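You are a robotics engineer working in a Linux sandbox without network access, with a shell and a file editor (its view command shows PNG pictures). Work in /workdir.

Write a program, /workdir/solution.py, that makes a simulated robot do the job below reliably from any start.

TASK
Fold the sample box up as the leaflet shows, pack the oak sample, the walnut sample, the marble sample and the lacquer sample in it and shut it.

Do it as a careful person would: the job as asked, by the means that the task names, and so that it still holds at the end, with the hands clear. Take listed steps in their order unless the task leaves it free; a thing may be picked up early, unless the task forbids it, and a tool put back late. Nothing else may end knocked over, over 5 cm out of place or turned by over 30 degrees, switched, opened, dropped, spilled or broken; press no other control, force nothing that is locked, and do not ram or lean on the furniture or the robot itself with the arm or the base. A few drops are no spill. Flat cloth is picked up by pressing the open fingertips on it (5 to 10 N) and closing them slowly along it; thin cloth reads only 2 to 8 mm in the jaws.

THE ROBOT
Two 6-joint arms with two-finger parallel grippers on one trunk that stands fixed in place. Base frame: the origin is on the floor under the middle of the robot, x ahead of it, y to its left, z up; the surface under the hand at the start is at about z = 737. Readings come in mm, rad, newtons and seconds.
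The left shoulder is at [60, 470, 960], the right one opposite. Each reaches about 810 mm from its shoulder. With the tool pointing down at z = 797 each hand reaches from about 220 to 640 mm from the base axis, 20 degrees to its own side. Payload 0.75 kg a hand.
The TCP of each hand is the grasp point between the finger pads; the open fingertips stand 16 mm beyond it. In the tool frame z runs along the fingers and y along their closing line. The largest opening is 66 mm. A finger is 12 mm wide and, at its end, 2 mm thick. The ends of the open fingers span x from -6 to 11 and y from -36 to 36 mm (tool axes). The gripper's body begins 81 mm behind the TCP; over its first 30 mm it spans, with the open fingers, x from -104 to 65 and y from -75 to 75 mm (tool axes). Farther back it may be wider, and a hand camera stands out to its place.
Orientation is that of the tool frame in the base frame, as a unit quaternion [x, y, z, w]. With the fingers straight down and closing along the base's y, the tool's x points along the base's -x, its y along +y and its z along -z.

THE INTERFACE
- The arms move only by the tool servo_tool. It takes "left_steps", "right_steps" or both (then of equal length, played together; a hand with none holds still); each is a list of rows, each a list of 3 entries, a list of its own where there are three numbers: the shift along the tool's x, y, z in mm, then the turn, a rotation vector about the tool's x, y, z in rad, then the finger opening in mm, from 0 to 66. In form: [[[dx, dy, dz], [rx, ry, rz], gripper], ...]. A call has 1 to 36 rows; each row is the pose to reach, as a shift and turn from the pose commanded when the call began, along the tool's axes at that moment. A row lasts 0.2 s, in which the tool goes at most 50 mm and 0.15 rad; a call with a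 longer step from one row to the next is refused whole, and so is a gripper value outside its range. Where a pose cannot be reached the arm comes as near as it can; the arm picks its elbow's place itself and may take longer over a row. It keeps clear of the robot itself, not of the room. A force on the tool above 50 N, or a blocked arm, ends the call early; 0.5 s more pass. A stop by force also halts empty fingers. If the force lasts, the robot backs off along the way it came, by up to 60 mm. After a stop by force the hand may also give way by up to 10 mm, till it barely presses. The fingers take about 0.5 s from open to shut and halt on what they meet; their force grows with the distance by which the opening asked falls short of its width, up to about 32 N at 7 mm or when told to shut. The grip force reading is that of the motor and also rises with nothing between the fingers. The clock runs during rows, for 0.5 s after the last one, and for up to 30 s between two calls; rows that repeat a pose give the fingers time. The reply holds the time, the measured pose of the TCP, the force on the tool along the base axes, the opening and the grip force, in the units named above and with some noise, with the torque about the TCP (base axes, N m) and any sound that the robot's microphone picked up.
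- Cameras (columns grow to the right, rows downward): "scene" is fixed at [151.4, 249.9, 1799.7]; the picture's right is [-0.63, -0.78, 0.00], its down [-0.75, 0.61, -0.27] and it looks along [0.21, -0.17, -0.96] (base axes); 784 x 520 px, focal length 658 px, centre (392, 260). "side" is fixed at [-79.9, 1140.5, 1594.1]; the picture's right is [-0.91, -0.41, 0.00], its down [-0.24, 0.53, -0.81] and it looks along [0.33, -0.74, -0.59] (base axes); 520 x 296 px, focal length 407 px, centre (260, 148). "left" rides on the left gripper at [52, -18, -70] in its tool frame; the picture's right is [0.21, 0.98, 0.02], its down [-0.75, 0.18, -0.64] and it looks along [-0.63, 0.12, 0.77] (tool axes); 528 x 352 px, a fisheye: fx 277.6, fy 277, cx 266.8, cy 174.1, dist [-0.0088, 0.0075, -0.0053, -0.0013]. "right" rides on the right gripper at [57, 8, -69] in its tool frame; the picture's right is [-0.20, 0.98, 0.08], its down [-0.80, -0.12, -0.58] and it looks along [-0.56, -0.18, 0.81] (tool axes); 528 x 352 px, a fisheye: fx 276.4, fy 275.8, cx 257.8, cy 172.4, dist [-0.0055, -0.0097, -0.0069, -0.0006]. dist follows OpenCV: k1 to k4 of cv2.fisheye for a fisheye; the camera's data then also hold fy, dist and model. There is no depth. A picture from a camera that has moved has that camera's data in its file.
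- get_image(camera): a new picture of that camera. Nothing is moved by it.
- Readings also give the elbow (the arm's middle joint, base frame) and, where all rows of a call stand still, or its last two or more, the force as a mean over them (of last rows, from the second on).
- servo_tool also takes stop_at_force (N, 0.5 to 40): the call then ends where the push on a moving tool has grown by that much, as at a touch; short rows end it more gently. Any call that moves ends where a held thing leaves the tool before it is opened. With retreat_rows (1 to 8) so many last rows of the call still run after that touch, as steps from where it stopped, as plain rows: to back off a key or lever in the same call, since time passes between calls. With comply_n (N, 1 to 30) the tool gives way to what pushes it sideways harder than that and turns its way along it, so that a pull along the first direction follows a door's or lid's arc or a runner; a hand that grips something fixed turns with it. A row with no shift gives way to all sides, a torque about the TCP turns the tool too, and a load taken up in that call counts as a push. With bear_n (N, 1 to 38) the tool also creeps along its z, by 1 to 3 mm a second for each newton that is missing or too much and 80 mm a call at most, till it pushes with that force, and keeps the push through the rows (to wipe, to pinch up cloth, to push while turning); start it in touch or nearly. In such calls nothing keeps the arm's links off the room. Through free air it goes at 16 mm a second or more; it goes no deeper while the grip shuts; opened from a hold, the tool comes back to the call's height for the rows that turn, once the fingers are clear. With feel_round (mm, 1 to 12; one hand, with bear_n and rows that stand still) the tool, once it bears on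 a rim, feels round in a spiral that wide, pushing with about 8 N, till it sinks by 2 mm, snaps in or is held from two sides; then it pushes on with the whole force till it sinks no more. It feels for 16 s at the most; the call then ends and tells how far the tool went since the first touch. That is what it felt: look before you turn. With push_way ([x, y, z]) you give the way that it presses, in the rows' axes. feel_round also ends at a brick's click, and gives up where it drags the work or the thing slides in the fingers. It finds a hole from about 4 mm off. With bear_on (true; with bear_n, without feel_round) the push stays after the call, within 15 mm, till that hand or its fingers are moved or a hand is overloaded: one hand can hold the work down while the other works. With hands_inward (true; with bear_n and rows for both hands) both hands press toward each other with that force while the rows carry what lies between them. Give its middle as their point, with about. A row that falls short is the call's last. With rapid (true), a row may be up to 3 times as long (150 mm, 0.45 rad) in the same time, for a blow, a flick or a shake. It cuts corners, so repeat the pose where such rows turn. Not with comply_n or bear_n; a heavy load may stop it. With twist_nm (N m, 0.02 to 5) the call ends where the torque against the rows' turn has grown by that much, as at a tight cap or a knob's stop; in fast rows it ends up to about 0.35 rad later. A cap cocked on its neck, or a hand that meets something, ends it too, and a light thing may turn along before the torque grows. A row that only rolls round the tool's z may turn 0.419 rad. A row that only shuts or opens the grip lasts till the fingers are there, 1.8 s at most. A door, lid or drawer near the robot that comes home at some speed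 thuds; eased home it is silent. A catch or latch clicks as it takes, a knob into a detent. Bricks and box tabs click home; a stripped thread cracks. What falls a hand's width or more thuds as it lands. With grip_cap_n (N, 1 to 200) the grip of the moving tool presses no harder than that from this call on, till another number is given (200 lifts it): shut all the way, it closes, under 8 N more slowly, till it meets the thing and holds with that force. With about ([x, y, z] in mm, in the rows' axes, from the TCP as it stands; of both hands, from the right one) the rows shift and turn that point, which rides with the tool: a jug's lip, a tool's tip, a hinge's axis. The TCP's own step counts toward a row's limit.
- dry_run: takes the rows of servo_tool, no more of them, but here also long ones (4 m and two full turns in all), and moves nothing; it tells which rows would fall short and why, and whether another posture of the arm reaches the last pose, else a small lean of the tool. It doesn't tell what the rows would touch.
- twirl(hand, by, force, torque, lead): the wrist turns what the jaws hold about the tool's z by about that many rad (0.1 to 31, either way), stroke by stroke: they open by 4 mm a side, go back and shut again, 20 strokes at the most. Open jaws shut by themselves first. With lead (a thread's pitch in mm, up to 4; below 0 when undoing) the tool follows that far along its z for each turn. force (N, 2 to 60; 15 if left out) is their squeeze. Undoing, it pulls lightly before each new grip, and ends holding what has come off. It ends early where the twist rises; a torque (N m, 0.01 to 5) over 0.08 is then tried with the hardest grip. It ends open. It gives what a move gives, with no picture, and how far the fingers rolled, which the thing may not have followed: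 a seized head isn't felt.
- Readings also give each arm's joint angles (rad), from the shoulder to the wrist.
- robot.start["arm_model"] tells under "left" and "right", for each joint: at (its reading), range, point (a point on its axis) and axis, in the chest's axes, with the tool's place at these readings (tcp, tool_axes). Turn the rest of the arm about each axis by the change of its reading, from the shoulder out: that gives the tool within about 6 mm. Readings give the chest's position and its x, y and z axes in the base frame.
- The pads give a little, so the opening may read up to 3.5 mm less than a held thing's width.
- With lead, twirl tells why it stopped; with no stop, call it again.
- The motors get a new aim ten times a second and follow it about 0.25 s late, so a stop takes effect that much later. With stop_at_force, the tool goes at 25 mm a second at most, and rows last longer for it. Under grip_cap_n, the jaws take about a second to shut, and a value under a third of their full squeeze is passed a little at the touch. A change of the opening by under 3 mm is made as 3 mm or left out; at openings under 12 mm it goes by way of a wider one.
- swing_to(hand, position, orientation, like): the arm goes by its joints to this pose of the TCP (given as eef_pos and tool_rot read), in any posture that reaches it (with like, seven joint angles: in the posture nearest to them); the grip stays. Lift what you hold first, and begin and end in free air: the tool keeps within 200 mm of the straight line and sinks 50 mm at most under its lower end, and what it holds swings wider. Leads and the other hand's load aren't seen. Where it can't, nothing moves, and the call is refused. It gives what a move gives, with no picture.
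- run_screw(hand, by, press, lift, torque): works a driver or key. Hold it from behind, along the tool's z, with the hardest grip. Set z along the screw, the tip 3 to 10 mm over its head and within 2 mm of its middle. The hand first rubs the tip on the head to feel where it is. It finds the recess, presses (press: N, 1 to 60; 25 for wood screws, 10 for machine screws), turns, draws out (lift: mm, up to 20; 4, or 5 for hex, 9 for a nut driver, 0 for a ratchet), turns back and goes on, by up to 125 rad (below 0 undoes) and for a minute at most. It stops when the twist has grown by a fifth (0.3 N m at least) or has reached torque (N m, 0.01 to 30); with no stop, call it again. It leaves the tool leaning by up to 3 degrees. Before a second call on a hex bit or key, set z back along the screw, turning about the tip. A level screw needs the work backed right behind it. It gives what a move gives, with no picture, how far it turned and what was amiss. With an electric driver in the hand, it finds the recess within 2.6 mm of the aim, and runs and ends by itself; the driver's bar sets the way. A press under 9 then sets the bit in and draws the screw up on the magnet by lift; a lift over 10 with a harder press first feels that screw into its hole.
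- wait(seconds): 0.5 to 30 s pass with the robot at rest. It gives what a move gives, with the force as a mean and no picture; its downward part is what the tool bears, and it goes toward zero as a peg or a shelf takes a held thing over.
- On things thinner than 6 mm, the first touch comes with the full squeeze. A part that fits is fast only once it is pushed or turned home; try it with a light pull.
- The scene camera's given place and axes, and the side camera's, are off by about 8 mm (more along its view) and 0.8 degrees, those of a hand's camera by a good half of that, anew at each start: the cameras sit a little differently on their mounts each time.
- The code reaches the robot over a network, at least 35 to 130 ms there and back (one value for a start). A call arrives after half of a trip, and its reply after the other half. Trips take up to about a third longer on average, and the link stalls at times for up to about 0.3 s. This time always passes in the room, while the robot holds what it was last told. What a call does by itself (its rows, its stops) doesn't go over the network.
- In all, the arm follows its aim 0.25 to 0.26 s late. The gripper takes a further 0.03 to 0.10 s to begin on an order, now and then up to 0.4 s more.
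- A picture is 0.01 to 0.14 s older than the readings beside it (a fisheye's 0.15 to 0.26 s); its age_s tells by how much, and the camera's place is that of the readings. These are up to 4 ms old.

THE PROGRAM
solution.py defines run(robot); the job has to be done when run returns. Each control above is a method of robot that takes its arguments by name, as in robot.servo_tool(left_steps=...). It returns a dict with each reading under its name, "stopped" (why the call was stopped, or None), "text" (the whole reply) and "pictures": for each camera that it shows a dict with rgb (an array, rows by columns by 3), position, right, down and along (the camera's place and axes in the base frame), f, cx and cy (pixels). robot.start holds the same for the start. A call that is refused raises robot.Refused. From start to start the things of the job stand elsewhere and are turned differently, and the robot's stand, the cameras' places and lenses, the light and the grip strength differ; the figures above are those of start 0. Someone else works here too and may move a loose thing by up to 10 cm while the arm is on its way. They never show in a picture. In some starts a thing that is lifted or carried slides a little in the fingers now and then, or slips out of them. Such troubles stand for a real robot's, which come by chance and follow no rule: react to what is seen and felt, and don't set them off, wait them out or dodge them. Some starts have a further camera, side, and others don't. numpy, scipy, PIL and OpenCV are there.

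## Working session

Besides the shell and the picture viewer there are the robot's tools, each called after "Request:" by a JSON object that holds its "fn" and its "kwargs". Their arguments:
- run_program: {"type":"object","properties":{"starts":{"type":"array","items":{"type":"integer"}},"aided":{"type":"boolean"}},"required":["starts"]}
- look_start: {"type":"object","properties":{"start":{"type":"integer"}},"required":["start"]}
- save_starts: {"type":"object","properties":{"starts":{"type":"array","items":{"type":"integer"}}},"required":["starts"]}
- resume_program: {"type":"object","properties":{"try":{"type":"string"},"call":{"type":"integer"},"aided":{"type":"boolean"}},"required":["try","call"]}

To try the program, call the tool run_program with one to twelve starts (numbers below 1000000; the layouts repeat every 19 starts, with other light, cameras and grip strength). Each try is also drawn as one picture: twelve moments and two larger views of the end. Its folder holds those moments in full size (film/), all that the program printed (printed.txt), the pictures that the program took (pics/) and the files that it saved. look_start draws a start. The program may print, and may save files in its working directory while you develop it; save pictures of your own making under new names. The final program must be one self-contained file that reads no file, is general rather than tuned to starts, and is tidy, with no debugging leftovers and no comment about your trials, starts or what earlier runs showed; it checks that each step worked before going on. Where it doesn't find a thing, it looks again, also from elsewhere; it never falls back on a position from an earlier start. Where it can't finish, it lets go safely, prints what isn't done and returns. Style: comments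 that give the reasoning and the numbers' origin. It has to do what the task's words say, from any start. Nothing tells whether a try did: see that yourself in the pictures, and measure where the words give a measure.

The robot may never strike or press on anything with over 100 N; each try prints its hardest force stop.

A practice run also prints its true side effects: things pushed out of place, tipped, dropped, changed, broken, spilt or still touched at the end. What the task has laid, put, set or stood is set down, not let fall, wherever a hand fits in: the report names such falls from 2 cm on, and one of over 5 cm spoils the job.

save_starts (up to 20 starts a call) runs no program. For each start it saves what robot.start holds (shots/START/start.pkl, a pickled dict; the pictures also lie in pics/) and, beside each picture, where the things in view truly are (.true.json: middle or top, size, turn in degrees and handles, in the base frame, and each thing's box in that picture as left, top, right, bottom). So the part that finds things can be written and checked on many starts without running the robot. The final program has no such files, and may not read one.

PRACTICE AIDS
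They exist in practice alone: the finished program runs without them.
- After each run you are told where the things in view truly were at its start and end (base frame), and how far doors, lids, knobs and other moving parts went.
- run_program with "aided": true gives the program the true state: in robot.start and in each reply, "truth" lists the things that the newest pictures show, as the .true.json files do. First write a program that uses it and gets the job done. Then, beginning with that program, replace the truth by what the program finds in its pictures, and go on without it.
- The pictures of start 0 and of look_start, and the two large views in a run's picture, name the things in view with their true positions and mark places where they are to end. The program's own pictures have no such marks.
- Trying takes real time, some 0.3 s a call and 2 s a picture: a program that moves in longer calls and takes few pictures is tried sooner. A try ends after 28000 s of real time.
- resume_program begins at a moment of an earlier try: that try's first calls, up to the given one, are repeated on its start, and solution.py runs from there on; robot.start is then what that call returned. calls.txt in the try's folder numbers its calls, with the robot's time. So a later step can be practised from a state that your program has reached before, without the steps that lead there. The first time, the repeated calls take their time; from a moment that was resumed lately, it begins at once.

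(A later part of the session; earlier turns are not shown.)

```bash
cd /workdir && cat src/d_bench.py src/g_run.py src/z_dev.py
```

```text
# ---------------------------------------------------------------- looking and reaching

FLIPS = (1, -1)
CAMERA_ON_HAND = vec(52, 0, -84)  # from the fingertips, near enough for aiming it


def view_pose(arm, eye, target, roll):
    """Pose of a hand whose camera is at `eye` and sees `target` beyond the fingertips."""
    line = eye - target
    R = (tipped(bearing(line), np.degrees(np.arccos(line[2] / norm(line))))
         @ hand_axes(bearing(arm.shoulder - target) - 90 + roll) @ rot_y(20))
    return Pose(eye - R @ CAMERA_ON_HAND, R, OPEN)


class Bench:
    """What is known of the things on the table, and the moves that all steps share."""

    def __init__(self, robot):
        self.rig = Rig(robot)
        self.blank = Blank((0, 0, TABLE_Z), 0)
        self.table = None
        self.samples, self.packed = {}, {}
        self.sightings, self.touches = [], []  # of the blank, for the calibration
        self.scene_camera = None  # its corrected place and axes
        self.unsure = {}  # creases worked on since the last look, with their largest angles
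        self.last_look = self.rig.left, 0, 20
        self.holder = None  # the arm that holds the box down

    def things(self):
        return np.vstack([self.blank.balls(), sample_balls(self.samples.values())])

    def picture(self, arm=None):
        camera = arm.name if arm else "scene"
        view = View(self.rig.call("get_image", camera=camera)["pictures"][camera], self.rig, arm)
        if not arm and self.scene_camera:
            view.p, view.R = self.scene_camera
            view.develop()
        rim, outward, _ = self.blank.rim()
        view.learn_colours(self.table.bare(self.blank) if self.table else WORK_AREA.at_height(TABLE_Z),
                           (rim - 10 * outward)[None])
        return view

    def view_from(self, arm, eye, target, roll=0):
        """A picture from as near to `eye` as the arm gets."""
        def make(nearer, higher, turn):
            place = eye + level(bearing(arm.shoulder - eye)) * (too_far + nearer) + UP * higher
            return [view_pose(arm, place, target, roll + turn)]

        too_far = max(norm((eye - arm.shoulder)[:2]) - 620, 0)
        way = self.rig.best(self.rig.ways(
            arm, make, product((0, 30, 60, 100, 150, 210), (0, 60, 120), (0, 40, -40, 80, -80)),
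            lambda nearer, higher, turn: 0.1 * (nearer + higher) + 0.05 * abs(turn), self.things()), "look")
        self.rig.travel(arm, way.poses[0], way.q, self.things())
        return self.picture(arm)

    def survey(self, stations):
        """Picture and touch the blank with both hands, and calibrate the arms on it."""
        rig, blank, views = self.rig, self.blank.folded({}), []
        for arm in rig.arms:
            self.rest(rig.other(arm))
            for y, height, roll in stations:
                views.append(self.view_from(arm, blank.to_base((0, y, height)), blank.to_base((0, y, 0)), roll))
        if not self.table:
            search_blank(views, blank, range(-180, 180, 4))
        sightings = self.sightings + [(view, blank) for view in views]
        matched, due = calibrate(rig, sightings, self.touches, (40, 30, 20, 10, 5, 3))
        DEV.log("survey", matched, due, DEV.off(blank))  # DEV
        if matched < max(500, 0.7 * due):
            raise Setback("the blank was not recognised")
        self.sightings = sightings
        self.blank.place, self.blank.yaw, rig.table_z = blank.place.copy(), blank.yaw, blank.place[2]
        for arm in rig.arms[::-1]:
            self.touch_card(arm)
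        self.rest(arm)
        calibrate(rig, sightings, self.touches, (5, 3, 3))
        DEV.log("survey", DEV.off(blank), [round(a.forward(r + a.offset)[0][2] - 6 * abs(a.forward(r + a.offset)[1][2, 0]) - blank.place[2] - CARD, 1) for a, r in self.touches])  # DEV
        DEV.save("sightings", (freeze(self), freeze([v for v, _ in self.sightings]), [(id(k), freeze(k)) for _, k in self.sightings], DEV.truth))  # DEV
        self.blank.place, self.blank.yaw, rig.table_z = blank.place.copy(), blank.yaw, blank.place[2]
        for view in views:
            view.develop()
        return views

    def touch_card(self, arm):
        """Pictures leave the fingertips' height some 4 mm in doubt; a touch settles that."""
        def make(y, lean, flip):
            point = vec(0, y, CARD)
            closing = bearing(self.blank.to_box(arm.shoulder) - point) - 90
            return [self.blank.touch(point + UP * z, closing, lean, 0, flip, 0) for z in (15, -2)]

        ways = self.rig.ways(arm, make, product((-140, -110, -40, 40, 110, 200), (0, 15, 30), FLIPS),
                             lambda y, lean, flip: 0.5 * lean + 0.02 * abs(y), self.things())
        if ways:
            way = self.alone("touch the card", ways)
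            self.reach(way, UP * 60)
            arm.push = -10 * UP
            self.rig.move(arm, way.poses[1:], step=4, dwell=1)
            self.touches.append((arm, arm.reading))
            DEV.state(self, "touch", arm)  # DEV
            self.leave(arm, UP * 80)

    def expect(self, angles):
        """Note where creases should come to rest; the next look measures them."""
        for panel, angle in angles.items():
            self.unsure[panel] = max(angle + 25, self.blank.angle[panel] + 10, self.unsure.get(panel, 0))
        self.blank.angle.update(angles)

    def look(self, arm, y, z=20, spread=80, height=240):
        """Measure the box from two places over a point on its middle line."""
        self.last_look = arm, y, z, spread, height
        eyes = [self.blank.to_base((x, y + aside * arm.side, z + height))
                for x, aside in ((-spread, -30), (spread, 70))]
        eyes.sort(key=lambda eye: norm(eye - arm.goal.p))
        views = [self.view_from(arm, eye, self.blank.to_base((0, y, z))) for eye in eyes]
        DEV.before(self, views)  # DEV
        near = self.blank.folded({})
        share, found = track(views, near, self.unsure, self.table), near
        if share < 0.7:  # it may have been shifted
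            anywhere = self.blank.folded({})
            search_blank(views + [self.picture()], anywhere, anywhere.yaw + np.arange(-60, 61, 4))
            if track(views, anywhere, self.unsure, self.table) > max(share + 0.05, 0.55):
                share, found = 1, anywhere
        DEV.after(found, share)  # DEV
        if share < 0.5:
            raise Setback("the box was not recognised")
        self.blank.place, self.blank.yaw, self.blank.angle = found.place, found.yaw, found.angle
        self.unsure = {}

    def rest(self, arm):
        """Take a hand out of the other's way and out of the scene camera's sight."""
        if arm is self.holder:
            self.release()

        def make(y, z):
            return [Pose(vec(290, y * arm.side, z), hand_axes(90), OPEN)]

        way = self.rig.best(self.rig.ways(arm, make, product((380, 480), (960, 1040)),
                                          lambda y, z: 0.02 * (y + z), self.things()), "rest")
        if norm(arm.goal.p - way.poses[0].p) > 20:
            self.rig.travel(arm, way.poses[0], way.q, self.things())

    def reach(self, way, offset):
        """Travel to a place `offset` from a way's first pose, then go straight to that."""
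        arm, first = way.arm, way.poses[0]
        self.rig.travel(arm, arm.drawn_in(shifted(first, offset)), way.q, self.things())
        self.rig.move(arm, [first], step=15)
        self.rig.settle(arm)

    def skim(self, arm, poses):
        """Feel for the table at the first pose, then go on just above it.

        The fingertips are grippy, so one that drags on the table jams and has to be raised.
        """
        arm.push = -12 * UP
        self.rig.move(arm, poses[:1], dwell=1)
        arm.push, height = np.zeros(3), arm.pose.p[2] - arm.goal.p[2] + 0.6
        trim, poses = -0.6, between(arm.goal, poses, 30, 0.1)
        for pose in poses + poses[-1:] * 3:
            self.rig.move(arm, [shifted(pose, UP * (height + trim))], step=7, turn=0.04, touching=True)
            lag = arm.pose.p - pose.p
            if norm(lag[:2]) > 4:
                height += 0.7
            elif pose is poses[-1]:
                break
            trim -= 0.6 * (lag[2] - height)

    def leave(self, arm, offset):
        arm.push = np.zeros(3)
        self.rig.move(arm, [arm.drawn_in(shifted(arm.goal, offset))], step=12, touching=True)

    def release(self):
        if self.holder:
            arm, self.holder = self.holder, None
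            self.leave(arm, UP * (self.blank.place[2] + 80 - arm.goal.p[2]))

    def alone(self, purpose, ways):
        """Choose among the ways of a one-handed step, with the other hand at rest."""
        self.release()
        if ways:
            arm = max(ways, key=lambda way: self.rig.merit(way, way.margin)).arm
            self.rest(self.rig.other(arm))
            ways = [way for way in ways if way.arm is arm]
        return self.rig.best(ways, purpose)

    def holds(self, arm, spots):
        """Ways to press both fingertips on one of the spots (y, z), the first ones best."""
        def make(spot, closing, lean, flip, width):
            pose = self.blank.touch(vec(0, *spot), closing, lean * arm.side, 0, flip, width)
            return [shifted(pose, UP * 10), pose]

        return self.rig.ways(
            arm, make, product(spots, (0, 30 * arm.side), (0, 15, 28, 40, 50), FLIPS, (OPEN, 24)),
            lambda spot, closing, lean, flip, width: 3 * spots.index(spot) + 0.05 * lean - 0.1 * width,
            self.things()[norm(self.things()[:, :3] - self.blank.to_base((0, *WALL_TOP))) > 60]
            if WALL_TOP in spots else self.things())

    def held(self, purpose, ways, spots, look_at):
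        """Choose a way and a hold that keep clear of each other, and hold the box down.

        Returns the way as it is after a look at the box in that hold.
        """
        rig = self.rig
        holder = rig.other(rig.best(ways, purpose).arm)
        holds = self.holds(holder, spots)
        if not holds:
            raise Setback(f"no hand reaches to hold the box to {purpose}")

        def in_place(hold):
            return (self.holder is holder and norm(hold.poses[1].p - holder.goal.p) < 12
                    and abs(hold.q - holder.goal_q).max() < 0.12 and hold.poses[1].width == holder.goal.width)

        def room(way, hold):
            return min(way.margin, hold.margin + 10, gap(way.balls, hold.balls) + 10)

        way, hold = max(product(ways, holds), key=lambda pair: (
            rig.merit(pair[0], room(*pair)) - pair[1].cost + 10 * in_place(pair[1])))
        DEV.log("held", purpose, way.option, round(way.margin), hold.option, round(hold.margin), round(room(way, hold)), in_place(hold))  # DEV
        if room(way, hold) < -10:
            raise Setback(f"the hands are in each other's way to {purpose}")
        if not in_place(hold):
            self.rest(way.arm)
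            self.release()
            self.reach(hold, UP * (70 - hold.option[0][1]))
            self.holder, holder.push = holder, -UP * HOLD_FORCE
            rig.move(holder, hold.poses[1:])
            self.look(way.arm, *look_at)
        return way._replace(poses=way.make(*way.option))

    def let_go(self):
        """Free both hands from whatever they touch, the holding one last."""
        for arm in sorted(self.rig.arms, key=lambda arm: arm is self.holder):
            if arm is not self.holder and (arm.goal.p[2] < self.blank.place[2] + 60
                                           or gap(arm.balls(arm.q, arm.width), self.things()) < 15):
                arm.push = np.zeros(3)
                self.rig.move(arm, [opened(shifted(arm.pose, UP * 2), arm.width + 20)], dwell=2, touching=True)
                self.leave(arm, 20 * UP - 50 * arm.goal.R[:, 2])
            self.rest(arm)


HOLD_FORCE = 22  # the table's friction then takes some 10 N sideways
WALL_TOP = (-83, 51)  # y and z of the locked front wall's top


# ---------------------------------------------------------------- the job

def refine_calibration(bench):
    """Add close views of the blank where the hands will work on it."""
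    bench.survey([(-130, 220, 0), (0, 300, 70), (200, 230, -60)])


# What to do, where the box has to be for it, and how.
STEPS = [
    ("find the blank and the samples", None, take_stock),
    ("calibrate the hands", LEFT_PLACE, refine_calibration),
    *[(f"fold the {side}", LEFT_PLACE, fold_side, side) for side in SIDES],
    *[(f"fold the {ear}", LEFT_PLACE, fold_ear, ear) for ear in ("right back ear", "left back ear")],
    ("calibrate the hands again", RIGHT_PLACE, refine_calibration),
    *[(f"fold the {ear}", RIGHT_PLACE, fold_ear, ear) for ear in ("right front ear", "left front ear")],
    ("fold and lock the front wall", RIGHT_PLACE, fold_front),
    ("raise the back wall", RIGHT_PLACE, raise_back_wall),
    ("fold the right wing", RIGHT_PLACE, fold_in_jaws, "right wing", (120, 266), 96, 86),
    ("fold the left wing", RIGHT_PLACE, fold_in_jaws, "left wing", (-120, 266), 96, 86),
    ("fold the flap", RIGHT_PLACE, fold_in_jaws, "flap", (0, 318), 68, 55, 25),
    *[(f"pack the {name} sample", None, pack, name) for name in SAMPLE_COLOURS],
    ("shut the box", None, shut_lid),
]


def attempt(bench, place, step, *arguments):
    """Do a step; after a setback let go, see how the box stands and try again."""
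    for tries_left in range(5, -1, -1):
        try:
            if tries_left < 5:
                bench.let_go()
                if bench.table:
                    bench.look(*bench.last_look)
            if place:
                slide_box(bench, place, 25 if tries_left > 3 else 10)
            return step(bench, *arguments)
        except Setback as setback:
            DEV.log("SETBACK", setback)  # DEV
            if DEV.give_up(setback): raise GiveUp(setback)  # DEV
            if not tries_left:
                raise GiveUp(setback) from None


def run(robot):
    bench = Bench(robot)
    bench = DEV.begin(bench)  # DEV
    for index, (what, *how) in enumerate(STEPS):
        if DEV.step(bench, index, what): continue  # DEV
        try:
            attempt(bench, *how)
        except GiveUp as reason:
            print(f"Could not {what}: {reason}.")
            break  # DEV
            print("Not done:", "; ".join(entry[0] for entry in STEPS[index:]))
            break
    try:
        bench.let_go()
    except Setback as setback:
        print(f"The hands could not be drawn back: {setback}.")
import pickle, time, zlib, base64, traceback
def freeze(o,top=False):
    if isinstance(o,Arm) and not top: return ('@arm',o.name)
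    if isinstance(o,Rig): return ('@rig',[freeze(a.__dict__) for a in o.arms],{k:v for k,v in o.__dict__.items() if k not in('robot','arms','left','right')})
    if isinstance(o,View): return ('@obj','View',freeze({k:v for k,v in o.__dict__.items() if k in 'arm rgb focal centre fisheye p R robot_balls reading width on_tool'.split()}))
    if isinstance(o,(Bench,Blank,Table)): return ('@obj',type(o).__name__,freeze({k:v for k,v in o.__dict__.items() if k!='sightings'}))
    if isinstance(o,Way): return None
    if hasattr(o,'_fields'): return ('@nt',type(o).__name__,[freeze(x) for x in o])
    if isinstance(o,dict): return {k:freeze(v) for k,v in o.items()}
    if isinstance(o,(list,tuple)): return type(o)(freeze(x) for x in o)
    if isinstance(o,np.ndarray): return o.astype(np.float16) if o.size>20000 and o.dtype==float else o.copy()
    return o
def thaw(o,C):
    if isinstance(o,tuple) and o and isinstance(o[0],str) and o[0][:1]=='@':
        if o[0]=='@arm': return getattr(C['rig'],o[1])
        if o[0]=='@nt': return globals()[o[1]](*thaw(o[2],C))
        if o[0]=='@rig':
            r=C['rig']=Rig.__new__(Rig); r.__dict__.update(o[2]); r.robot=C.get('robot'); r.arms=[Arm.__new__(Arm) for _ in o[1]]; r.left,r.right=r.arms
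            for a,d in zip(r.arms,o[1]): a.__dict__.update(thaw(d,C))
            return r
        k=globals()[o[1]]; x=k.__new__(k); x.__dict__.update(thaw(o[2],C))
        if k is Bench: x.sightings=[]; x.__dict__.setdefault('touches',[]); x.unsure=x.unsure if isinstance(x.unsure,dict) else {n:x.blank.angle[n]+25 for n in x.unsure}
        return x
    if isinstance(o,dict): return {k:thaw(v,C) for k,v in o.items()}
    if isinstance(o,(list,tuple)): return type(o)(thaw(x,C) for x in o)
    if isinstance(o,np.ndarray) and o.dtype==np.float16: return o.astype(float)
    return o
def abbr(n): return dict(flap='FL',lid='L').get(n) or ''.join(w[0] for w in n.split()).upper()
class Dev:
    n=0; truth={}; f=None; t=0; STATE=None; first=0; last=99; cheat=False; k=0; match=None; quiet=('plan look','plan rest','plan take','plan fold','plan raise','plan swing')
    def log(s,*a):
        if ' '.join(map(str,a[:2])).startswith(s.quiet): return
        if s.f is None: s.f=open('log.txt','w')
        with np.printoptions(precision=1,suppress=True,linewidth=250): print(f'#{s.n}',*a,file=s.f,flush=True)
    def reply(s,control,r):
        s.n+=1; s.t=r.get('t',s.t); s.take(r); s.force={k:r.get(k+'_force',s.force.get(k)) for k in('left','right','left_grip','right_grip')}
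        for l in r['text'].split('\n'):
            if l and not l.startswith(('t:','left_','right_','chest','left joints','right joints','taken','stops so far')): s.log('!!',control,l[:160])
    def take(s,r):
        s.fresh={t['name'].replace('sample box ','').replace('lid ',''):dict(t,n=s.n) for t in r.get('truth',[])}; s.truth=dict(s.truth,**s.fresh)
    def save(s,name,obj): open(name+'.pkz','wb').write(zlib.compress(pickle.dumps(obj),1))
    def slow(s,b,arm,poses,cams=(),**k):
        for i,p in enumerate(poses):
            b.rig.move(arm,[p],**k); s.state(b,f'{i} F{np.round(s.force[arm.name]).astype(int)}',arm)
            for c in cams: b.rig.call('get_image',camera=c)
    jf=None
    def moved(s,a,free):
        if s.jf is None: s.jf=open('joints.txt','w')
        print(s.n,a.side,int(free),int(a.command_known),*np.r_[a.goal_q,a.q,a.command+a.offset,a.heading,a.trim,a.push,a.lead(a.q,0)].round(5),file=s.jf,flush=True)
    def mark(s,b,i,name): s.save(name,(freeze(b),i,s.n,s.truth))
    force={}
    def begin(s,b):
        s.take(b.rig.robot.start)
        if s.STATE:
            st,s.first,s.n,s.truth=pickle.loads(zlib.decompress(base64.b64decode(s.STATE))); b=thaw(st,dict(robot=b.rig.robot))
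        return b
    def step(s,b,i,what):
        if not s.first<=i<=s.last+1: return True
        s.save(f'state_{i}',(freeze(b),i,s.n,s.truth)); s.log('=====',i,what,f't={s.t:.0f}'); return i>s.last
    setbacks=0; patience=4
    def give_up(s,e):
        s.setbacks+='sample' not in str(e); return s.setbacks>=s.patience
    def off(s,k):
        t=s.truth.get('sample box')
        if not t: return ''
        d=-k.to_box(vec(*t['centre'][:2],t['foot_top_z'][0]))
        return f"err {d[0]:.0f},{d[1]:.0f},{d[2]:.0f},{wrap(k.yaw-t['yaw']):.0f}".replace('-0','0')+(f" tilt{t['tilt']}" if t['tilt'] else '')
    said={}; pull=0; tips=False
    def angles(s,k=None):
        out=[]
        for n in PANELS:
            t=s.fresh.get(n,{}).get('now')
            if t is None: continue
            bad=k and abs(k.angle[n]-t)>3.5
            if abs(t-s.said.get(n,0))>1.9 or bad: s.said[n]=t; out.append(f"{abbr(n)}={t:.0f}"+(f"(est {k.angle[n]:.0f})" if bad else ''))
        return ' '.join(out)
    def state(s,b,tag,a):
        B=rot_z(b.blank.yaw); f=lambda v:','.join(str(round(x)) for x in v)
        s.log(' ',tag,f'lag {f((a.pose.p-a.goal.p)@B)} push {f(a.push@B)} w{a.width:.1f}',s.off(b.blank),s.angles(),*([b.blank.to_box(a.pose.p+k*a.pose.R[:,1]*a.width/2) for k in(1,-1)] if s.tips else []))
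    def sample(s,name,x,old):
        t=s.truth.get(name+' sample'); s.log('  sample',name,x.p[:2],'moved',round(norm(x.p-old)),round(float(x.score),2),*(['err',x.p[:2]-t['centre'][:2],round(wrap(2*(x.yaw-t['yaw']))/2)] if t else []))
    def before(s,b,views):
        s.fresh={k:t for k,t in s.truth.items() if t['n']>s.n-2*len(views)}
        s.save(f'look_{s.n:04d}',(freeze(b),freeze(views),s.truth,list(s.fresh)))
        if s.cheat:
            for n in PANELS:
                if 'now' in s.fresh.get(n,{}): b.blank.angle[n]=float(s.fresh[n]['now'])*(abs(s.fresh[n]['now'])>1)
            if 0<b.blank.angle['wall top']+b.blank.angle['inner wall']<50: b.blank.angle['inner wall']+=b.blank.angle['wall top']; b.blank.angle['wall top']=0
            b.unsure={}
    def after(s,k,share):
        est=' '.join(f"{abbr(n)}={k.angle[n]:.0f}" for n in PANELS if abs(k.angle[n]-s.said.get(n,0))>1.9)
        s.log('  look',f'{share:.2f}',k.place[:2].round(),round(k.yaw),s.off(k),s.angles(k) if s.truth else est)
        if not s.truth: s.said.update(k.angle)
DEV=Dev()
```

```bash
cd /workdir && cat src/f_pack.py src/c_table.py
```

```text
# ---------------------------------------------------------------- making room and packing

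# Where the box is worked on: first well within the left hand's reach, then within the
# right's (about 590 mm from a shoulder at this height). `borne` are the points of the box
# frame that need the table under them there: where fingers press and where samples lie.
Place = namedtuple("Place", "x y yaw borne")
LEFT_PLACE = Place(406, 70, 0, mirrored([(40, -60), (95, 0), (95, 60), (10, 200)]))
RIGHT_PLACE = Place(392, -35, 0, mirrored([(10, -140), (60, -60), (60, 87), (10, 300)]))
# The middle of the blank's area, and the area's mean distance from there.
DRAG_MIDDLE, DRAG_RADIUS = vec(0, 68, 0), 160


def take_stock(bench):
    """Find the blank, the table, the leaflet's stand and the samples."""
    for arm in bench.rig.arms:
        bench.rest(arm)
    views = [bench.picture()] + [bench.view_from(arm, vec(330, 250 * arm.side, 1170),
                                                 vec(420, 150 * arm.side, TABLE_Z)) for arm in bench.rig.arms]
    for view in views:
        view.learn_colours(WORK_AREA.at_height(TABLE_Z))
    search_blank(views, bench.blank, range(-180, 180, 4))
    # Views from different heights and rolls tell the joints' errors apart.
    views = bench.survey([(250, 330, 0), (70, 380, -80), (-100, 330, -130),
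                          (-280, 380, 0), (-100, 300, 80), (70, 280, 130)])
    scene = bench.picture()
    if place_fixed_camera(scene, bench.blank):
        bench.scene_camera = scene.p, scene.R
        scene.develop()
        views.append(scene)
    bench.table = Table(views, bench.blank)
    bench.rig.obstacles = bench.table.obstacles
    found = spot_samples(views, bench.table, bench.blank, SAMPLE_AREA)
    bench.samples = name_samples(found, list(SAMPLE_COLOURS))
    for name in SAMPLE_COLOURS:
        if name not in bench.samples:
            search_sample(bench, name)


def search_sample(bench, name):
    """Look over the whole table for a sample, with more cameras each time."""
    views = []
    for arm, y in ((None, 0), (bench.rig.right, -300), (bench.rig.right, -50),
                   (bench.rig.left, 100), (bench.rig.left, 400)):
        for idle in bench.rig.arms:
            if idle is not arm:
                bench.rest(idle)
        views.append(bench.view_from(arm, vec(430, y, 1130), vec(430, y, TABLE_Z)) if arm else bench.picture())
        found = name_samples(spot_samples(views, bench.table, bench.blank, SAMPLE_AREA),
                             [other for other in SAMPLE_COLOURS if other not in bench.packed])
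        if name in found:
            bench.samples.update(found)
            return
    raise Setback(f"the {name} sample was not found")


def respot(bench, name, view):
    """Update a sample from a close view; tells how far it lay from where it was thought."""
    old = bench.samples[name].p
    found = spot_samples([view], bench.table, bench.blank, Grid(old[:2] - 75, old[:2] + 76, 1.5))
    found = [sample for sample in found if norm(sample.p - old) < 35]
    if not found:
        DEV.log("respot failed", name, found)  # DEV
        return np.inf
    bench.samples[name] = found[0]
    DEV.sample(name, found[0], old)  # DEV
    return norm(found[0].p - old)


def sight_sample(bench, name):
    """See exactly where a sample lies now, since it may have been moved."""
    for _ in range(2):
        place = bench.samples[name].p
        arm = min(bench.rig.arms, key=lambda arm: norm(arm.shoulder - place))
        bench.release()
        bench.rest(bench.rig.other(arm))
        if respot(bench, name, bench.view_from(arm, place + UP * 230, place)) < np.inf:
            return
        search_sample(bench, name)
    raise Setback(f"the {name} sample was not recognised from close by")


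def working_place(bench, wanted):
    """The blank as near to a wanted place as the table and the leaflet's stand allow."""
    table, z = bench.table, bench.blank.place[2]
    flat = Blank((0, 0, 0), 0).rim()[0]
    borne = np.pad(wanted.borne, [(0, 0), (0, 1)])
    changes = sorted(product(range(-16, 81, 8), range(-24, 161, 8), range(-12, 45, 4)),
                     key=lambda change: norm(vec(*change) * [1.3 if change[0] > 0 else 3, 1, 2.5]))
    for change in changes:
        x, y, yaw = np.add(wanted[:3], change)
        blank = Blank((x, y, z), yaw)
        if (table.read(table.inside, blank.to_base(borne)).min() >= 8
                and table.read(table.from_stand, blank.to_base(flat)).min() >= 25):
            return blank
    raise GiveUp("the table has no room for the blank within reach of both hands")


def distance_map(mask):
    return WORK_AREA.cell * ndimage.distance_transform_edt(mask == 0)


def pushes(bench, goal):
    """Pushes on the blank's edge, those that bring it nearest to `goal` first.

    A thing that drags on the table goes along the push and turns by the push's moment
    about its middle. Each push is a rim point's index and the blank's places on its way.
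    """
    blank, table = bench.blank, bench.table
    rim, outward, _ = blank.rim()
    outline, samples = blank.to_box(rim[::3]), sample_balls(bench.samples.values())
    beside = table.read(distance_map(filled(WORK_AREA.uv(rim), WORK_AREA.shape)), rim + 14 * outward)
    straight = norm(sum(np.roll(outward, k, axis=0) for k in (-1, 0, 1))) > 2.9

    def room(place):
        points = place.to_base(outline)
        return min(table.read(table.from_stand, points).min(), gap(np.pad(points, [(0, 0), (0, 1)]), samples),
                   table.read(table.inside, place.to_base(DRAG_MIDDLE)) - 70)

    def astray(place):
        # The edge toward the robot is the hardest to get at, so x counts most.
        off = (goal.to_base(DRAG_MIDDLE) - place.to_base(DRAG_MIDDLE)) * [2.5, 1, 0]
        return np.hypot(norm(off), np.radians(wrap(goal.yaw - place.yaw)) * DRAG_RADIUS)

    def finger_room(place, index):
        tip = place.to_base(RIM[index] + 8 * RIM_NORMAL[index])
        return min(table.read(table.inside, tip) - 8, tip[0] - PLATFORM_X - 30)

    found, least_room = [], min(room(blank), 6)
    for index in np.flatnonzero((rim[:, 2] < blank.place[2] + CARD) & straight & (beside > 9))[::3]:
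        for slant in (0, 18, -18, 35, -35):  # within what the pad's friction holds
            force = -rot_z(slant) @ RIM_NORMAL[index]
            motion = force + np.cross(RIM[index] - DRAG_MIDDLE, force) * UP / DRAG_RADIUS
            places, step = [blank], motion / norm(motion) * np.clip(astray(blank) / 12, 3, 15)
            while len(places) < 16 and finger_room(blank, index) > 0:
                place = places[-1].slid(step * [1, 1, 0], np.degrees(step[2] / DRAG_RADIUS), DRAG_MIDDLE)
                if astray(place) > astray(places[-1]) or finger_room(place, index) < 0 or room(place) < least_room:
                    break
                places.append(place)
            gain = astray(blank) - astray(places[-1])
            if gain > 2:
                found.append((gain * (1 - abs(slant) / 300), index, places))
    return [entry[1:] for entry in sorted(found, key=lambda entry: -entry[0])]


def push_blank(bench, goal):
    """Push the blank toward `goal` with the pad of a finger that slides on the table.

    Pressing on it would not do: the fingers grip card no better than the table does.
    Tells whether any useful push was within reach.
    """
    rig = bench.rig
    for index, places in pushes(bench, goal):
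        def make(lean, flip):
            def at(place, off, z):
                point = RIM[index] * [1, 1, 0] + RIM_NORMAL[index] * off + UP * z
                return place.touch(point, bearing(RIM_NORMAL[index]), lean, -8, flip, OPEN, 1)

            return [at(places[0], 8, 10), at(places[0], 8, 0), *[at(place, 0, 0) for place in places]]

        ways = [way for arm in rig.arms for way in rig.ways(
            arm, make, product((0, 15, -15, 30, -30, 42, -42), FLIPS), lambda lean, flip: 0.3 * abs(lean),
            bench.things() - [0, 0, 0, 8])]
        if ways:
            way = bench.alone("push the blank", ways)
            bench.reach(way, UP * 60)
            bench.skim(way.arm, way.poses[1:])
            DEV.state(bench, f"pushed {RIM[index][:2].round()} to {places[-1].place[:2].round()} {places[-1].yaw:.0f}", way.arm)  # DEV
            bench.leave(way.arm, UP * 70)
            bench.blank.place, bench.blank.yaw = places[-1].place, places[-1].yaw
            bench.look(way.arm, 70)
            return True
    return False


def slide_box(bench, wanted, leeway):
    """Bring the box to a working place, unless it is within `leeway` mm of it."""
    blank, goal = bench.blank, working_place(bench, wanted)

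    def astray():
        return max(norm(goal.place - blank.place), 3 * abs(wrap(goal.yaw - blank.yaw)))

    for count in range(10):
        if astray() < (8 + count if count else leeway):
            break
        DEV.log("goal", goal.place, goal.yaw)  # DEV
        clear_samples(bench, [blank, goal, working_place(bench, RIGHT_PLACE)])
        if not push_blank(bench, goal):
            break
    if astray() > 30:
        raise Setback("the blank does not get to its place")


def clear_samples(bench, places):
    """Put aside the samples that lie where the blank will pass or the hands will work."""
    grid = WORK_AREA
    rims = [place.folded(bench.blank.angle).rim()[0] for place in places]
    swept = sum(filled(grid.uv(rim), grid.shape) for ends in zip(rims, rims[1:]) for rim in np.linspace(*ends, 12))
    # The hand that rolls the front wall up starts low in front of it.
    front = places[-1].to_base([(x, y, 0) for x, y in mirrored([(30, -300), (45, -180)])])
    cv2.fillConvexPoly(swept, grid.uv(front).astype(np.int32), 1)
    free = distance_map(swept)
    for name in sorted(bench.samples, key=lambda name: bench.samples[name].p[1]):
        if bench.table.read(free, sample_balls([bench.samples[name]])).min() < 26:
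            sight_sample(bench, name)
            bring(bench, name, lambda: spare_places(bench, name, free))


def spare_places(bench, name, free):
    """Places to put a sample down, the handiest first; `free` maps the room there is."""
    table, sample = bench.table, bench.samples[name]
    others = sample_balls([other for other in bench.samples.values() if other is not sample])
    places = []
    for p in WORK_AREA.at_height(table.z)[::2, ::2][((free > 42) & (table.inside > 36)
                                                     & (table.from_stand > 65))[::2, ::2]]:
        to_shoulder = min((arm.shoulder - p for arm in bench.rig.arms), key=norm)[:2]
        if p[0] > PLATFORM_X + 60 and 250 < norm(to_shoulder) < 660:
            # Lengthwise toward the shoulder, a leaning hand can take it from farther off.
            place = sample._replace(p=p, yaw=bearing(to_shoulder) + 90)
            jaws = np.column_stack([sample_points(place, [(-36, 0, 5), (36, 0, 5)]), (12, 12)])
            room = min(gap(np.vstack([sample_balls([place]), jaws]), others),
                       table.read(free, sample_balls([place])).min() - 24)
            if room > 8:
                places.append((0.1 * norm(p - sample.p) + 0.5 * max(norm(to_shoulder) - 560, 0)
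                               - min(room, 16), place))
    return [place for _, place in sorted(places, key=lambda entry: entry[0])[:120:4]]


def carry_ways(bench, name, goal):
    """Ways to take a sample by its long sides and to put it down at `goal`."""
    blank, start, walls = bench.blank, bench.samples[name], bench.blank.balls()
    others = [other for other in (*bench.samples.values(), *bench.packed.values()) if other is not start]

    def make(lean, tilt, flip, half_turns):
        def at(p, part, width):
            yaw = start.yaw + part * (wrap(2 * (goal.yaw - start.yaw)) / 2 + 180 * half_turns)
            return Blank(p, yaw).touch(UP * (2 + OPEN / 2 * np.radians(abs(tilt))), 0, lean, tilt, flip, width)

        return [at(start.p + UP * 35, 0, OPEN), at(start.p, 0, OPEN),
                *[at(p, part, start.size[0]) for p, part in zip(places, parts)], at(goal.p, 1, start.size[0] + 6)]

    # It goes straight or else round the raised lid, and is turned on the last stretch.
    behind = min(blank.to_box(start.p)[1], 330)
    for detour in [[]] + [blank.to_base([(x, behind, 0), (x, 40, 0)]) for x in (-165, 165) if behind > 60]:
        corners = [start.p, *detour, goal.p]
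        stretches = [np.linspace(a, b, int(norm(b - a) / 30) + 4) for a, b in zip(corners, corners[1:])]
        places = np.vstack(stretches)
        parts = np.r_[np.zeros(len(places) - len(stretches[-1])), np.linspace(0, 1, len(stretches[-1]))]
        # It is carried low, just over the other samples, and higher only to clear the walls.
        near_wall = cdist(places[:, :2], walls[walls[:, 2] < start.p[2] + 55, :2]).min(axis=1, initial=np.inf) < 70
        places[:, 2] = start.p[2] + np.where(near_wall, 62, 30)
        if gap(np.column_stack([places + UP * 42, np.full(len(places), 45)]), walls) > 0:
            ways = [way for arm in bench.rig.arms for way in bench.rig.ways(
                arm, make, product((0, 12, -12, 24, -24, 36, -36), (0, 10, -10), FLIPS, (0, 1, -1)),
                lambda lean, tilt, flip, half_turns: 0.25 * abs(lean) + 1.5 * abs(tilt) + 2 * abs(half_turns),
                np.vstack([walls, sample_balls(others)]) - [0, 0, 0, 6])]
            if ways:
                return ways
    return []


def carry(bench, name, goal, ways):
    rig = bench.rig
    way = bench.alone(f"carry the {name} sample", ways)
    arm = way.arm
    bench.reach(way, UP * 30)
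    if respot(bench, name, bench.picture(arm)) > 15:
        raise Setback(f"the {name} sample has moved")
    ways = [other for other in carry_ways(bench, name, goal)
            if other.arm is arm and abs(other.q - way.q).max() < 0.5]
    _, down, *carried, put = rig.best(ways, f"take the {name} sample").poses
    rig.move(arm, [shifted(down, UP * 26)], step=15)
    rig.settle(arm)
    rig.move(arm, [down], step=6, dwell=1, touching=True)
    DEV.state(bench, "down", arm)  # DEV
    if arm.pose.p[2] > down.p[2] + 8:
        raise Setback(f"a finger came down on the {name} sample")
    rig.move(arm, [opened(down, 0)], dwell=4, touching=True, grip_cap_n=200)
    put = shifted(put, put.R[:, 0] * ((arm.pose.p - down.p) @ down.R[:, 0]))
    DEV.state(bench, "gripped", arm)  # DEV
    width = arm.width
    if not 38 < width < 56:
        raise Setback(f"the {name} sample was not gripped")
    try:
        for stretch in (carried[:1], carried[1:], carried[-1:], [put]):
            rig.move(arm, [opened(pose, 0) for pose in stretch], step=12, touching=stretch[0] is put)
            if arm.width < width - 10:
                raise Setback(f"the {name} sample slipped out of the fingers")
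    except Setback:
        if arm.width >= width - 10:  # still held, so it goes back to where it lay
            rig.move(arm, [opened(carried[0]._replace(p=vec(*carried[0].p[:2], arm.goal.p[2])), 0),
                           opened(down, 0)], step=12, touching=True)
        raise
    DEV.state(bench, "put", arm)  # DEV
    rig.move(arm, [opened(put, width + 9)], dwell=3, touching=True)
    bench.samples[name] = goal
    bench.leave(arm, UP * 65)
    DEV.sample(name, goal, goal.p)  # DEV


def bring(bench, name, goals):
    """Carry a sample to the first of `goals()` that a hand can; else draw it nearer first."""
    for _ in range(3):
        for goal in goals():
            ways = carry_ways(bench, name, goal)
            if ways:
                return carry(bench, name, goal, ways)
        draw_nearer(bench, name)
        sight_sample(bench, name)
    raise Setback(f"no hand can carry the {name} sample")


def draw_nearer(bench, name):
    """Move a sample to a handier place or, if no hand can grip it, turn it.

    A hand reaches far only if it leans, which it can do along the sample's length. So
    the sample's near corner is pushed round till its end points at the shoulder.
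    """
    rig, sample = bench.rig, bench.samples[name]
    free = distance_map(filled(WORK_AREA.uv(bench.blank.rim()[0]), WORK_AREA.shape))
    for goal in spare_places(bench, name, free):
        ways = carry_ways(bench, name, goal)
        if ways:
            return carry(bench, name, goal, ways)
    arm = min(rig.arms, key=lambda arm: norm(arm.shoulder - sample.p))
    corner = np.sign((arm.shoulder - sample.p) @ rot_z(sample.yaw))

    def make(lean, flip):
        return [Blank(sample.p, sample.yaw).touch(corner * (17, y, z), 90, lean, 0, flip, 0)
                for y, z in ((48, 30), (48, 5), (0, 5))]

    others = sample_balls([other for other in bench.samples.values() if other is not sample])
    way = bench.alone(f"turn the {name} sample", rig.ways(
        arm, make, product((0, 20, -20, 35, -35, 50, -50), FLIPS), lambda lean, flip: 0.2 * abs(lean),
        np.vstack([bench.blank.balls(), others - [0, 0, 0, 8]])))
    bench.reach(way, UP * 30)
    rig.move(arm, way.poses[1:], step=6, touching=True)
    bench.samples[name] = sample._replace(yaw=sample.yaw - 55 * corner[0] * corner[1])
    return bench.leave(arm, UP * 60)


def pack(bench, name):
    """Put a sample on the box's floor, clear of where the flap and the wings come down."""
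    blank = bench.blank
    sight_sample(bench, name)

    def slots():
        places = [blank.to_base((x, y, CARD)) for y in (37, -36) for x in (33, -33)]
        return [bench.samples[name]._replace(p=p, yaw=blank.yaw) for p in places
                if all(norm(p - other.p) > 50 for other in bench.packed.values())]

    bring(bench, name, slots)
    bench.packed[name] = bench.samples.pop(name)


# ---------------------------------------------------------------- table and samples

def merged(views, grid, heights):
    """Map of 1 where things lie at all of the heights, -1 for bare table, 0 for unseen."""
    total = weights = 1e-9
    for view in views:
        places = [view.project(grid.at_height(z)) for z in heights]
        seen = np.all([sample_at(view.hidden, uv, 1) == 0 for uv in places], axis=0)
        # A near camera shows more detail.
        weight = seen * (view.focal[0] / norm(grid.at_height(heights[0]) - view.p)) ** 4
        total = total + weight * np.min([sample_at(view.thing, uv) for uv in places], axis=0)
        weights = weights + weight
    return np.float32(total / weights * (weights > 1e-6))


def largest_part(mask):
    labels, count = ndimage.label(mask)
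    return labels == 1 + np.argmax(np.bincount(labels.ravel(), minlength=2)[1:]) if count else mask


class Table:
    """Where the table's top is, and what stands on it besides the blank and the samples."""

    def __init__(self, views, blank):
        grid = WORK_AREA
        self.z = blank.place[2]
        things = merged(views, grid, [self.z])
        covered = ndimage.binary_dilation(filled(grid.uv(blank.rim()[0]), grid.shape))
        bare = ndimage.binary_opening(things < -0.3, iterations=2)
        bare &= largest_part(bare | ndimage.binary_dilation(covered, iterations=2))
        top = np.zeros(grid.shape, np.uint8)
        cv2.fillConvexPoly(top, cv2.convexHull(np.argwhere(bare | covered)[:, ::-1].astype(np.int32)), 1)
        # Distance from the table's edge, negative beyond it.
        self.inside = grid.cell * (ndimage.distance_transform_edt(top)
                                   - ndimage.distance_transform_edt(1 - top))
        # Whatever is wider than two samples is the leaflet's stand.
        stand = ndimage.binary_closing(things > 0.3, iterations=1) & (top > 0) & ~covered
        stand &= ndimage.binary_dilation(ndimage.binary_erosion(stand, iterations=10),
                                         np.ones((3, 3)), iterations=14)
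        stand = ndimage.binary_fill_holes(stand)
        stand[-1, -1] = True  # so that distances exist even without a stand
        self.from_stand = grid.cell * ndimage.distance_transform_edt(~stand)
        # It rises by 265 mm over 193 mm, away from the blank.
        back = grid.cell * ndimage.distance_transform_edt(~covered)
        heights = np.minimum(1.4 * (back - back[stand].min()), 265)
        self.obstacles = vec(*[(*grid.xy[i, j], self.z + z, 12)
                               for i, j in np.argwhere(stand) if i % 4 == j % 4 == 0 and back[i, j] < 300
                               for z in np.arange(heights[i, j] - 12, -13, -60)]).reshape(-1, 4)

    def bare(self, blank):
        """Points of the top that neither the blank nor the stand cover."""
        covered = filled(WORK_AREA.uv(blank.rim()[0]), WORK_AREA.shape)
        return WORK_AREA.at_height(self.z)[(self.inside > 5) & (self.from_stand > 10) & (covered == 0)][None]

    @staticmethod
    def read(distances, points):
        cells = np.round(WORK_AREA.uv(points)[..., ::-1]).astype(int)
        cells = np.clip(cells, 0, np.subtract(WORK_AREA.shape, 1))
        return distances[cells[..., 0], cells[..., 1]]


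# `yaw` is the bearing of a sample's short sides, along which the jaws close on it.
Sample = namedtuple("Sample", "p yaw size colour score")
SAMPLE_SIZE = vec(47, 60, 18)
SAMPLE_AREA = Grid((150, -540), (780, 700), 3)
# Red and blue against green, and lightness against the table, as logarithms; these
# are means over pictures in various light. The order is the one of the task.
SAMPLE_COLOURS = {"oak": vec(0.13, -0.32, 0.3), "walnut": vec(0.25, -0.26, -0.3),
                  "marble": vec(0, -0.03, 0.52), "lacquer": vec(-0.27, -0.16, 0.03)}


def sample_points(sample, offsets):
    """Points given along a sample's short side, its long side and up from its foot."""
    return sample.p + np.asarray(offsets, float) @ rot_z(sample.yaw).T


def sample_balls(samples):
    middles = [sample_points(sample, list(product((-13, 13), (-20, 0, 20), [5]))) for sample in samples]
    return np.vstack([NO_BALLS] + [np.column_stack([points, np.full(6, 16)]) for points in middles])


def spot_blocks(views, things, grid, z):
    """Blocks of a sample's size in a map of things, the best matches first."""
    offsets = Grid((-48, -48), (49, 49), grid.cell).xy
    shapes, scores = list(product((0.94, 1, 1.06, 1.12), range(0, 180, 4))), []
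    for scale, yaw in shapes:
        outside = (abs(offsets @ rot_z(yaw)[:2, :2]) - SAMPLE_SIZE[:2] * scale / 2).max(axis=2)
        block, ring = np.interp(outside, [-2, 1], [1, 0]), np.interp(outside, [0, 2, 6, 8], [0, 1, 1, 0])
        scores.append(cv2.filter2D(things, -1, 0.65 * block / block.sum() - 0.35 * ring / ring.sum()))
    score, shape, found = np.max(scores, axis=0), np.argmax(scores, axis=0), []
    while score.max() > 0.55:
        cell = np.unravel_index(score.argmax(), score.shape)
        scale, yaw = shapes[shape[cell]]
        sample = Sample(vec(*grid.xy[cell], z), yaw, SAMPLE_SIZE * scale, None, score.max())
        top = sample_points(sample, Grid((-16, -22), (17, 23), 4).at_height(SAMPLE_SIZE[2]))
        colours = np.vstack([view.seen_at(view.colour, top) for view in views])
        found.append(sample._replace(colour=np.median(colours, axis=0)))
        score[norm(grid.xy - sample.p[:2]) < 44] = 0
    return found


def spot_samples(views, table, blank, grid):
    """The samples that lie on the bare table."""
    things = merged(views, grid, [table.z + 2, table.z + SAMPLE_SIZE[2] - 2])
    elsewhere = ((table.read(table.inside, grid.xy) < -8) | (table.read(table.from_stand, grid.xy) == 0)
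                 | (filled(grid.uv(blank.rim()[0]), grid.shape) > 0))
    things[elsewhere] = -0.2
    return spot_blocks(views, things, grid, table.z)


def name_samples(found, names):
    """Give each name to the block whose colour fits it, all names taken together."""
    unlike = vec(*[[norm((sample.colour - SAMPLE_COLOURS[name]) * [1, 1, 0.5]) + 0.5 * (1 - sample.score)
                    for sample in found] for name in names]).reshape(len(names), len(found))
    return {names[i]: found[j] for i, j in zip(*linear_sum_assignment(unlike)) if unlike[i, j] < 0.45}
```

```bash
cd /workdir && cat dev/r.sh && dev/r.sh 088 0 395 512 | cut -c1-170
```

```text
#!/bin/bash
# r.sh RUN START from to
awk -F'[# ]' -v a=$3 -v b=$4 '$2>=a && $2<=b' /workdir/runs/$(printf %03d $1)_start$2/log.txt | sed -E 's/ push [^ ]+//; s/\(the read.*//; s/servo_tool stopped in row.*left the tool.*/slip/; s/(WT|IW)=[0-9]+\(est (79|100)\)//g; s/  +/ /g' | cut -c1-170; echo
dev/r.sh: line 3: printf: 088: invalid octal number
awk: fatal: cannot open file `/workdir/runs/000_start0/log.txt' for reading: No such file or directory
```

```bash
cd /workdir && dev/r.sh 088 1 345 490 | cut -c1-170
```

```text
dev/r.sh: line 3: printf: 088: invalid octal number
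awk: fatal: cannot open file `/workdir/runs/000_start1/log.txt' for reading: No such file or directory
```

```bash
cd /workdir && sed -i 's/printf %03d \$1/printf %03d $((10#$1))/' dev/r.sh && dev/r.sh 88 0 395 512
```

```text
#396 look 0.96 [389. -36.] -1 err 5,-1,0,1 
#402 over lag 0,1,0 w8.6 err 5,-1,0,1 RFE=146
#409 look 0.99 [389. -37.] -2 err 5,0,0,0 RS=79 RFE=87
#409 ===== 8 fold the left front ear t=925
#409 held fold the left front ear (8, -1) 29 ((110, 2), 0, 15, 1, 66.0) 17 21 True
#416 over lag 1,2,1 w9.0 err 5,0,0,0 LS=78 LFE=143
#423 look 0.98 [389. -37.] -2 err 5,-1,0,0 LFE=85
#423 ===== 9 fold and lock the front wall t=970
#425 plan lift the inner wall right (0, 0, -1) 34 34
#431 drop 2.7 lag -4,-4,0 w65.2 err 5,-2,0,0 
#433 tipped -1.5 is -1.1 G9.1 lag -4,-2,0 w53.6 err 5,-1,0,0 
#434 tipped -3.7 is -2.9 G6.6 lag -4,-5,1 w52.9 err 5,-1,0,0 
#435 tipped -3.0 is -2.4 G15.6 lag -3,-5,0 w52.6 err 5,-2,0,0 
#436 tipped 16.0 is 16.4 G15.0 lag -3,-6,0 w51.5 err 5,-2,0,0 WT=10 IW=11
#437 tipped 42.0 is 42.6 G15.2 lag -4,-5,1 w48.6 err 5,-2,0,0 WT=3 IW=50
#439 !! servo_tool stopped in row 2 (right hand): the force on the tool passed its limit at 53 N 
#439 SETBACK the right arm was stopped: stopped in row 2 (right hand): the force on the tool passed its limit at 53 N 
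#447 look 0.97 [390. -33.] -1 err 5,-1,0,1 WT=1(est 8) IW=26(est 22)
#447 held fold the front wall (0, -1) 35 ((40, 2), 0, 15, -1, 66.0) 15 25 False
#459 look 0.96 [391. -33.] -2 err 5,0,0,0 WT=1(est 8)
#462 up lag 1,0,1 w61.6 err 5,-1,0,0 FW=83 WT=8 IW=43 LFE=88
#465 curl lag 1,1,0 w61.9 err 5,0,0,0 WT=12 IW=60
#468 curl lag 0,0,0 w61.9 err 5,0,0,0 IW=82
#469 curl lag 1,2,2 w55.4 err 5,0,0,0 IW=86
#471 curl lag 1,4,7 w47.9 err 5,0,0,0 WT=8 IW=94 RFE=90
#475 !! slip
#476 curl lag -1,0,-5 w39.2 err 6,3,0,0 FW=90 IW=123 RS=85 LS=85
#478 curl lag -1,0,-1 w30.6 err 6,5,0,0 WT=13 IW=126 LFE=90
#480 curl lag -1,0,-1 w22.7 err 6,5,0,0 WT=28
#482 curl lag -1,-1,-2 w12.2 err 5,4,0,0 tilt1 WT=49 IW=124 RS=87 LS=87
#483 pinch lag -1,-3,-2 w8.3 err 5,4,0,0 WT=56
#484 rock 14 lag 0,5,-2 w13.0 err 5,4,0,0 WT=62 IW=118
#485 rock 18 lag -1,6,-3 w15.1 err 6,5,0,0 tilt1 WT=68 IW=112
#486 rock 18 lag -2,4,-4 w15.8 err 7,6,0,0 tilt1 WT=74 IW=106
#487 !! servo_tool heard: click, click
#487 rock 24 lag -2,5,-3 w19.4 err 7,7,0,0 tilt2 WT=80 IW=101 BW=2
#488 !! servo_tool heard: click, click
#488 rock 18 lag -1,2,-3 w15.5 err 7,8,0,0 tilt2 WT=82 IW=98
#495 look 0.89 [388. -43.] -2 err 5,-2,0,0 BW=-0
#495 ===== 10 raise the back wall t=1118
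#495 plan hold the front wall right (0, -1) 44 44
#505 tipped lag -2,0,0 w8.3 err 5,0,0,-1 tilt6 WT=80 IW=101
#506 !! servo_tool stopped in row 5 (left hand): the force on the tool passed its limit at 54 N 
#506 SETBACK the left arm was stopped: stopped in row 5 (left hand): the force on the tool passed its limit at 54 N 
```

```bash
cd /workdir && dev/r.sh 88 1 345 490
```

```text
#345 over lag 0,0,0 w8.3 err 0,3,-1,0 RFE=146
#352 look 0.97 [395. -39.] -2 err 1,3,-1,0 RFE=87
#352 ===== 8 fold the left front ear t=799
#352 held fold the left front ear (8, -1) 31 ((110, 2), 0, 15, 1, 66.0) 17 21 True
#359 over lag 0,0,-1 w8.3 err 1,3,-1,0 LFE=144
#366 look 0.97 [395. -39.] -2 err 0,2,-1,0 LFE=86
#366 ===== 9 fold and lock the front wall t=845
#368 plan lift the inner wall right (0, 0, -1) 34 34
#375 drop 2.6 lag -2,-1,0 w65.5 err 0,2,-1,0 
#377 tipped -1.4 is -1.3 G5.5 lag -2,0,-1 w56.4 err 0,2,-1,0 
#378 tipped -3.6 is -3.1 G7.1 lag -2,-5,0 w49.9 err 0,2,-1,0 
#379 tipped -2.9 is -2.2 G15.3 lag -1,-8,0 w48.6 err 0,2,-1,0 
#380 tipped 16.0 is 16.7 G15.4 lag -1,-9,1 w48.1 err 0,2,-1,0 WT=6 IW=15
#381 tipped 42.0 is 42.9 G16.8 lag -1,-9,1 w46.0 err 0,2,-1,0 WT=2 IW=48
#383 !! servo_tool stopped in row 2 (right hand): the force on the tool passed its limit at 51 N 
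#383 SETBACK the right arm was stopped: stopped in row 2 (right hand): the force on the tool passed its limit at 51 N 
#391 look 0.96 [396. -35.] -2 err 0,2,-1,0 WT=0(est 7) IW=24
#391 held fold the front wall (0, -1) 35 ((40, 2), 0, 15, -1, 66.0) 14 24 False
#400 look 0.90 [396. -35.] -2 err 0,2,-1,0 WT=0(est 7)
#404 up lag 0,-1,0 w62.4 err -1,1,-1,0 FW=8
#407 curl lag -2,-1,-3 w62.4 err -1,1,-1,0 
#410 curl lag -1,-2,-3 w62.4 err -1,1,-1,0 
#411 curl lag -1,-2,-3 w54.3 err -1,1,-1,0 
#413 curl lag 0,-2,-2 w47.3 err -1,1,-1,0 
#417 curl lag -2,-2,-3 w39.5 err -1,1,-1,0 
#419 curl lag -1,-1,-3 w30.4 err -1,1,-1,0 
#421 curl lag -1,-2,-3 w20.3 err -1,1,-1,0 
#423 curl lag -1,-2,-2 w8.8 err -1,1,-1,0 
#424 pinch lag -1,-2,-3 w0.0 err -1,1,-1,0 
#430 look 0.98 [397. -34.] -2 err 0,2,-1,0 WT=-0(est 4) IW=24(est 19)
#430 SETBACK the front wall's tabs did not click home
#435 look 0.98 [397. -34.] -2 err -1,2,-1,0 WT=-0(est 4) IW=24(est 20)
#435 held fold the front wall (0, -1) 35 ((40, 2), 0, 15, -1, 66.0) 14 24 False
#444 look 0.98 [397. -34.] -2 err 0,2,-1,0 WT=-0(est 4) IW=24(est 20)
#447 up lag 1,-1,1 w61.6 err 0,2,-1,0 FW=83 WT=8 IW=40
#450 curl lag 0,0,1 w61.9 err 0,2,-1,0 FW=86 WT=12 IW=53 LFE=89
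#453 curl lag 0,1,1 w61.9 err 0,2,-1,0 IW=77
#454 curl lag 0,2,2 w54.6 err 0,2,-1,0 FW=84 IW=84
#456 !! slip
#458 curl lag 0,4,8 w47.3 err 0,2,-1,0 IW=89
#462 !! slip
#464 curl lag -2,-1,-5 w39.5 err 2,5,-1,0 FW=90 IW=121 RS=84 LS=84 RFE=90
#466 curl lag -2,1,0 w30.4 err 2,7,-1,0 WT=15
#468 curl lag -2,1,1 w22.1 err 2,7,-1,0 WT=27 IW=125 RS=86 LS=86
#470 curl lag -1,-1,0 w12.2 err 2,7,-1,0 WT=48
#471 pinch lag -1,-2,-1 w8.3 err 2,6,-1,0 WT=57 IW=122
#472 rock 14 lag 0,5,-2 w12.5 err 2,6,-1,0 WT=61 IW=119
#473 rock 18 lag -2,5,-5 w15.6 err 3,8,-1,1 
#474 rock 18 lag -2,3,-6 w15.9 err 3,9,-1,1 
#475 rock 24 lag -2,5,-5 w19.2 err 4,10,-1,1 tilt2 WT=63 IW=117
#476 rock 18 lag -3,1,-6 w15.9 err 4,11,-1,1 tilt2 
#483 look 0.80 [380. -3.] -4 err -1,-18,-1,0 FW=51(est 76) WT=35(est 26) IW=73(est 64) RS=82 LS=79 RFE=87 LFE=86
#483 SETBACK the front wall's tabs did not click home
```

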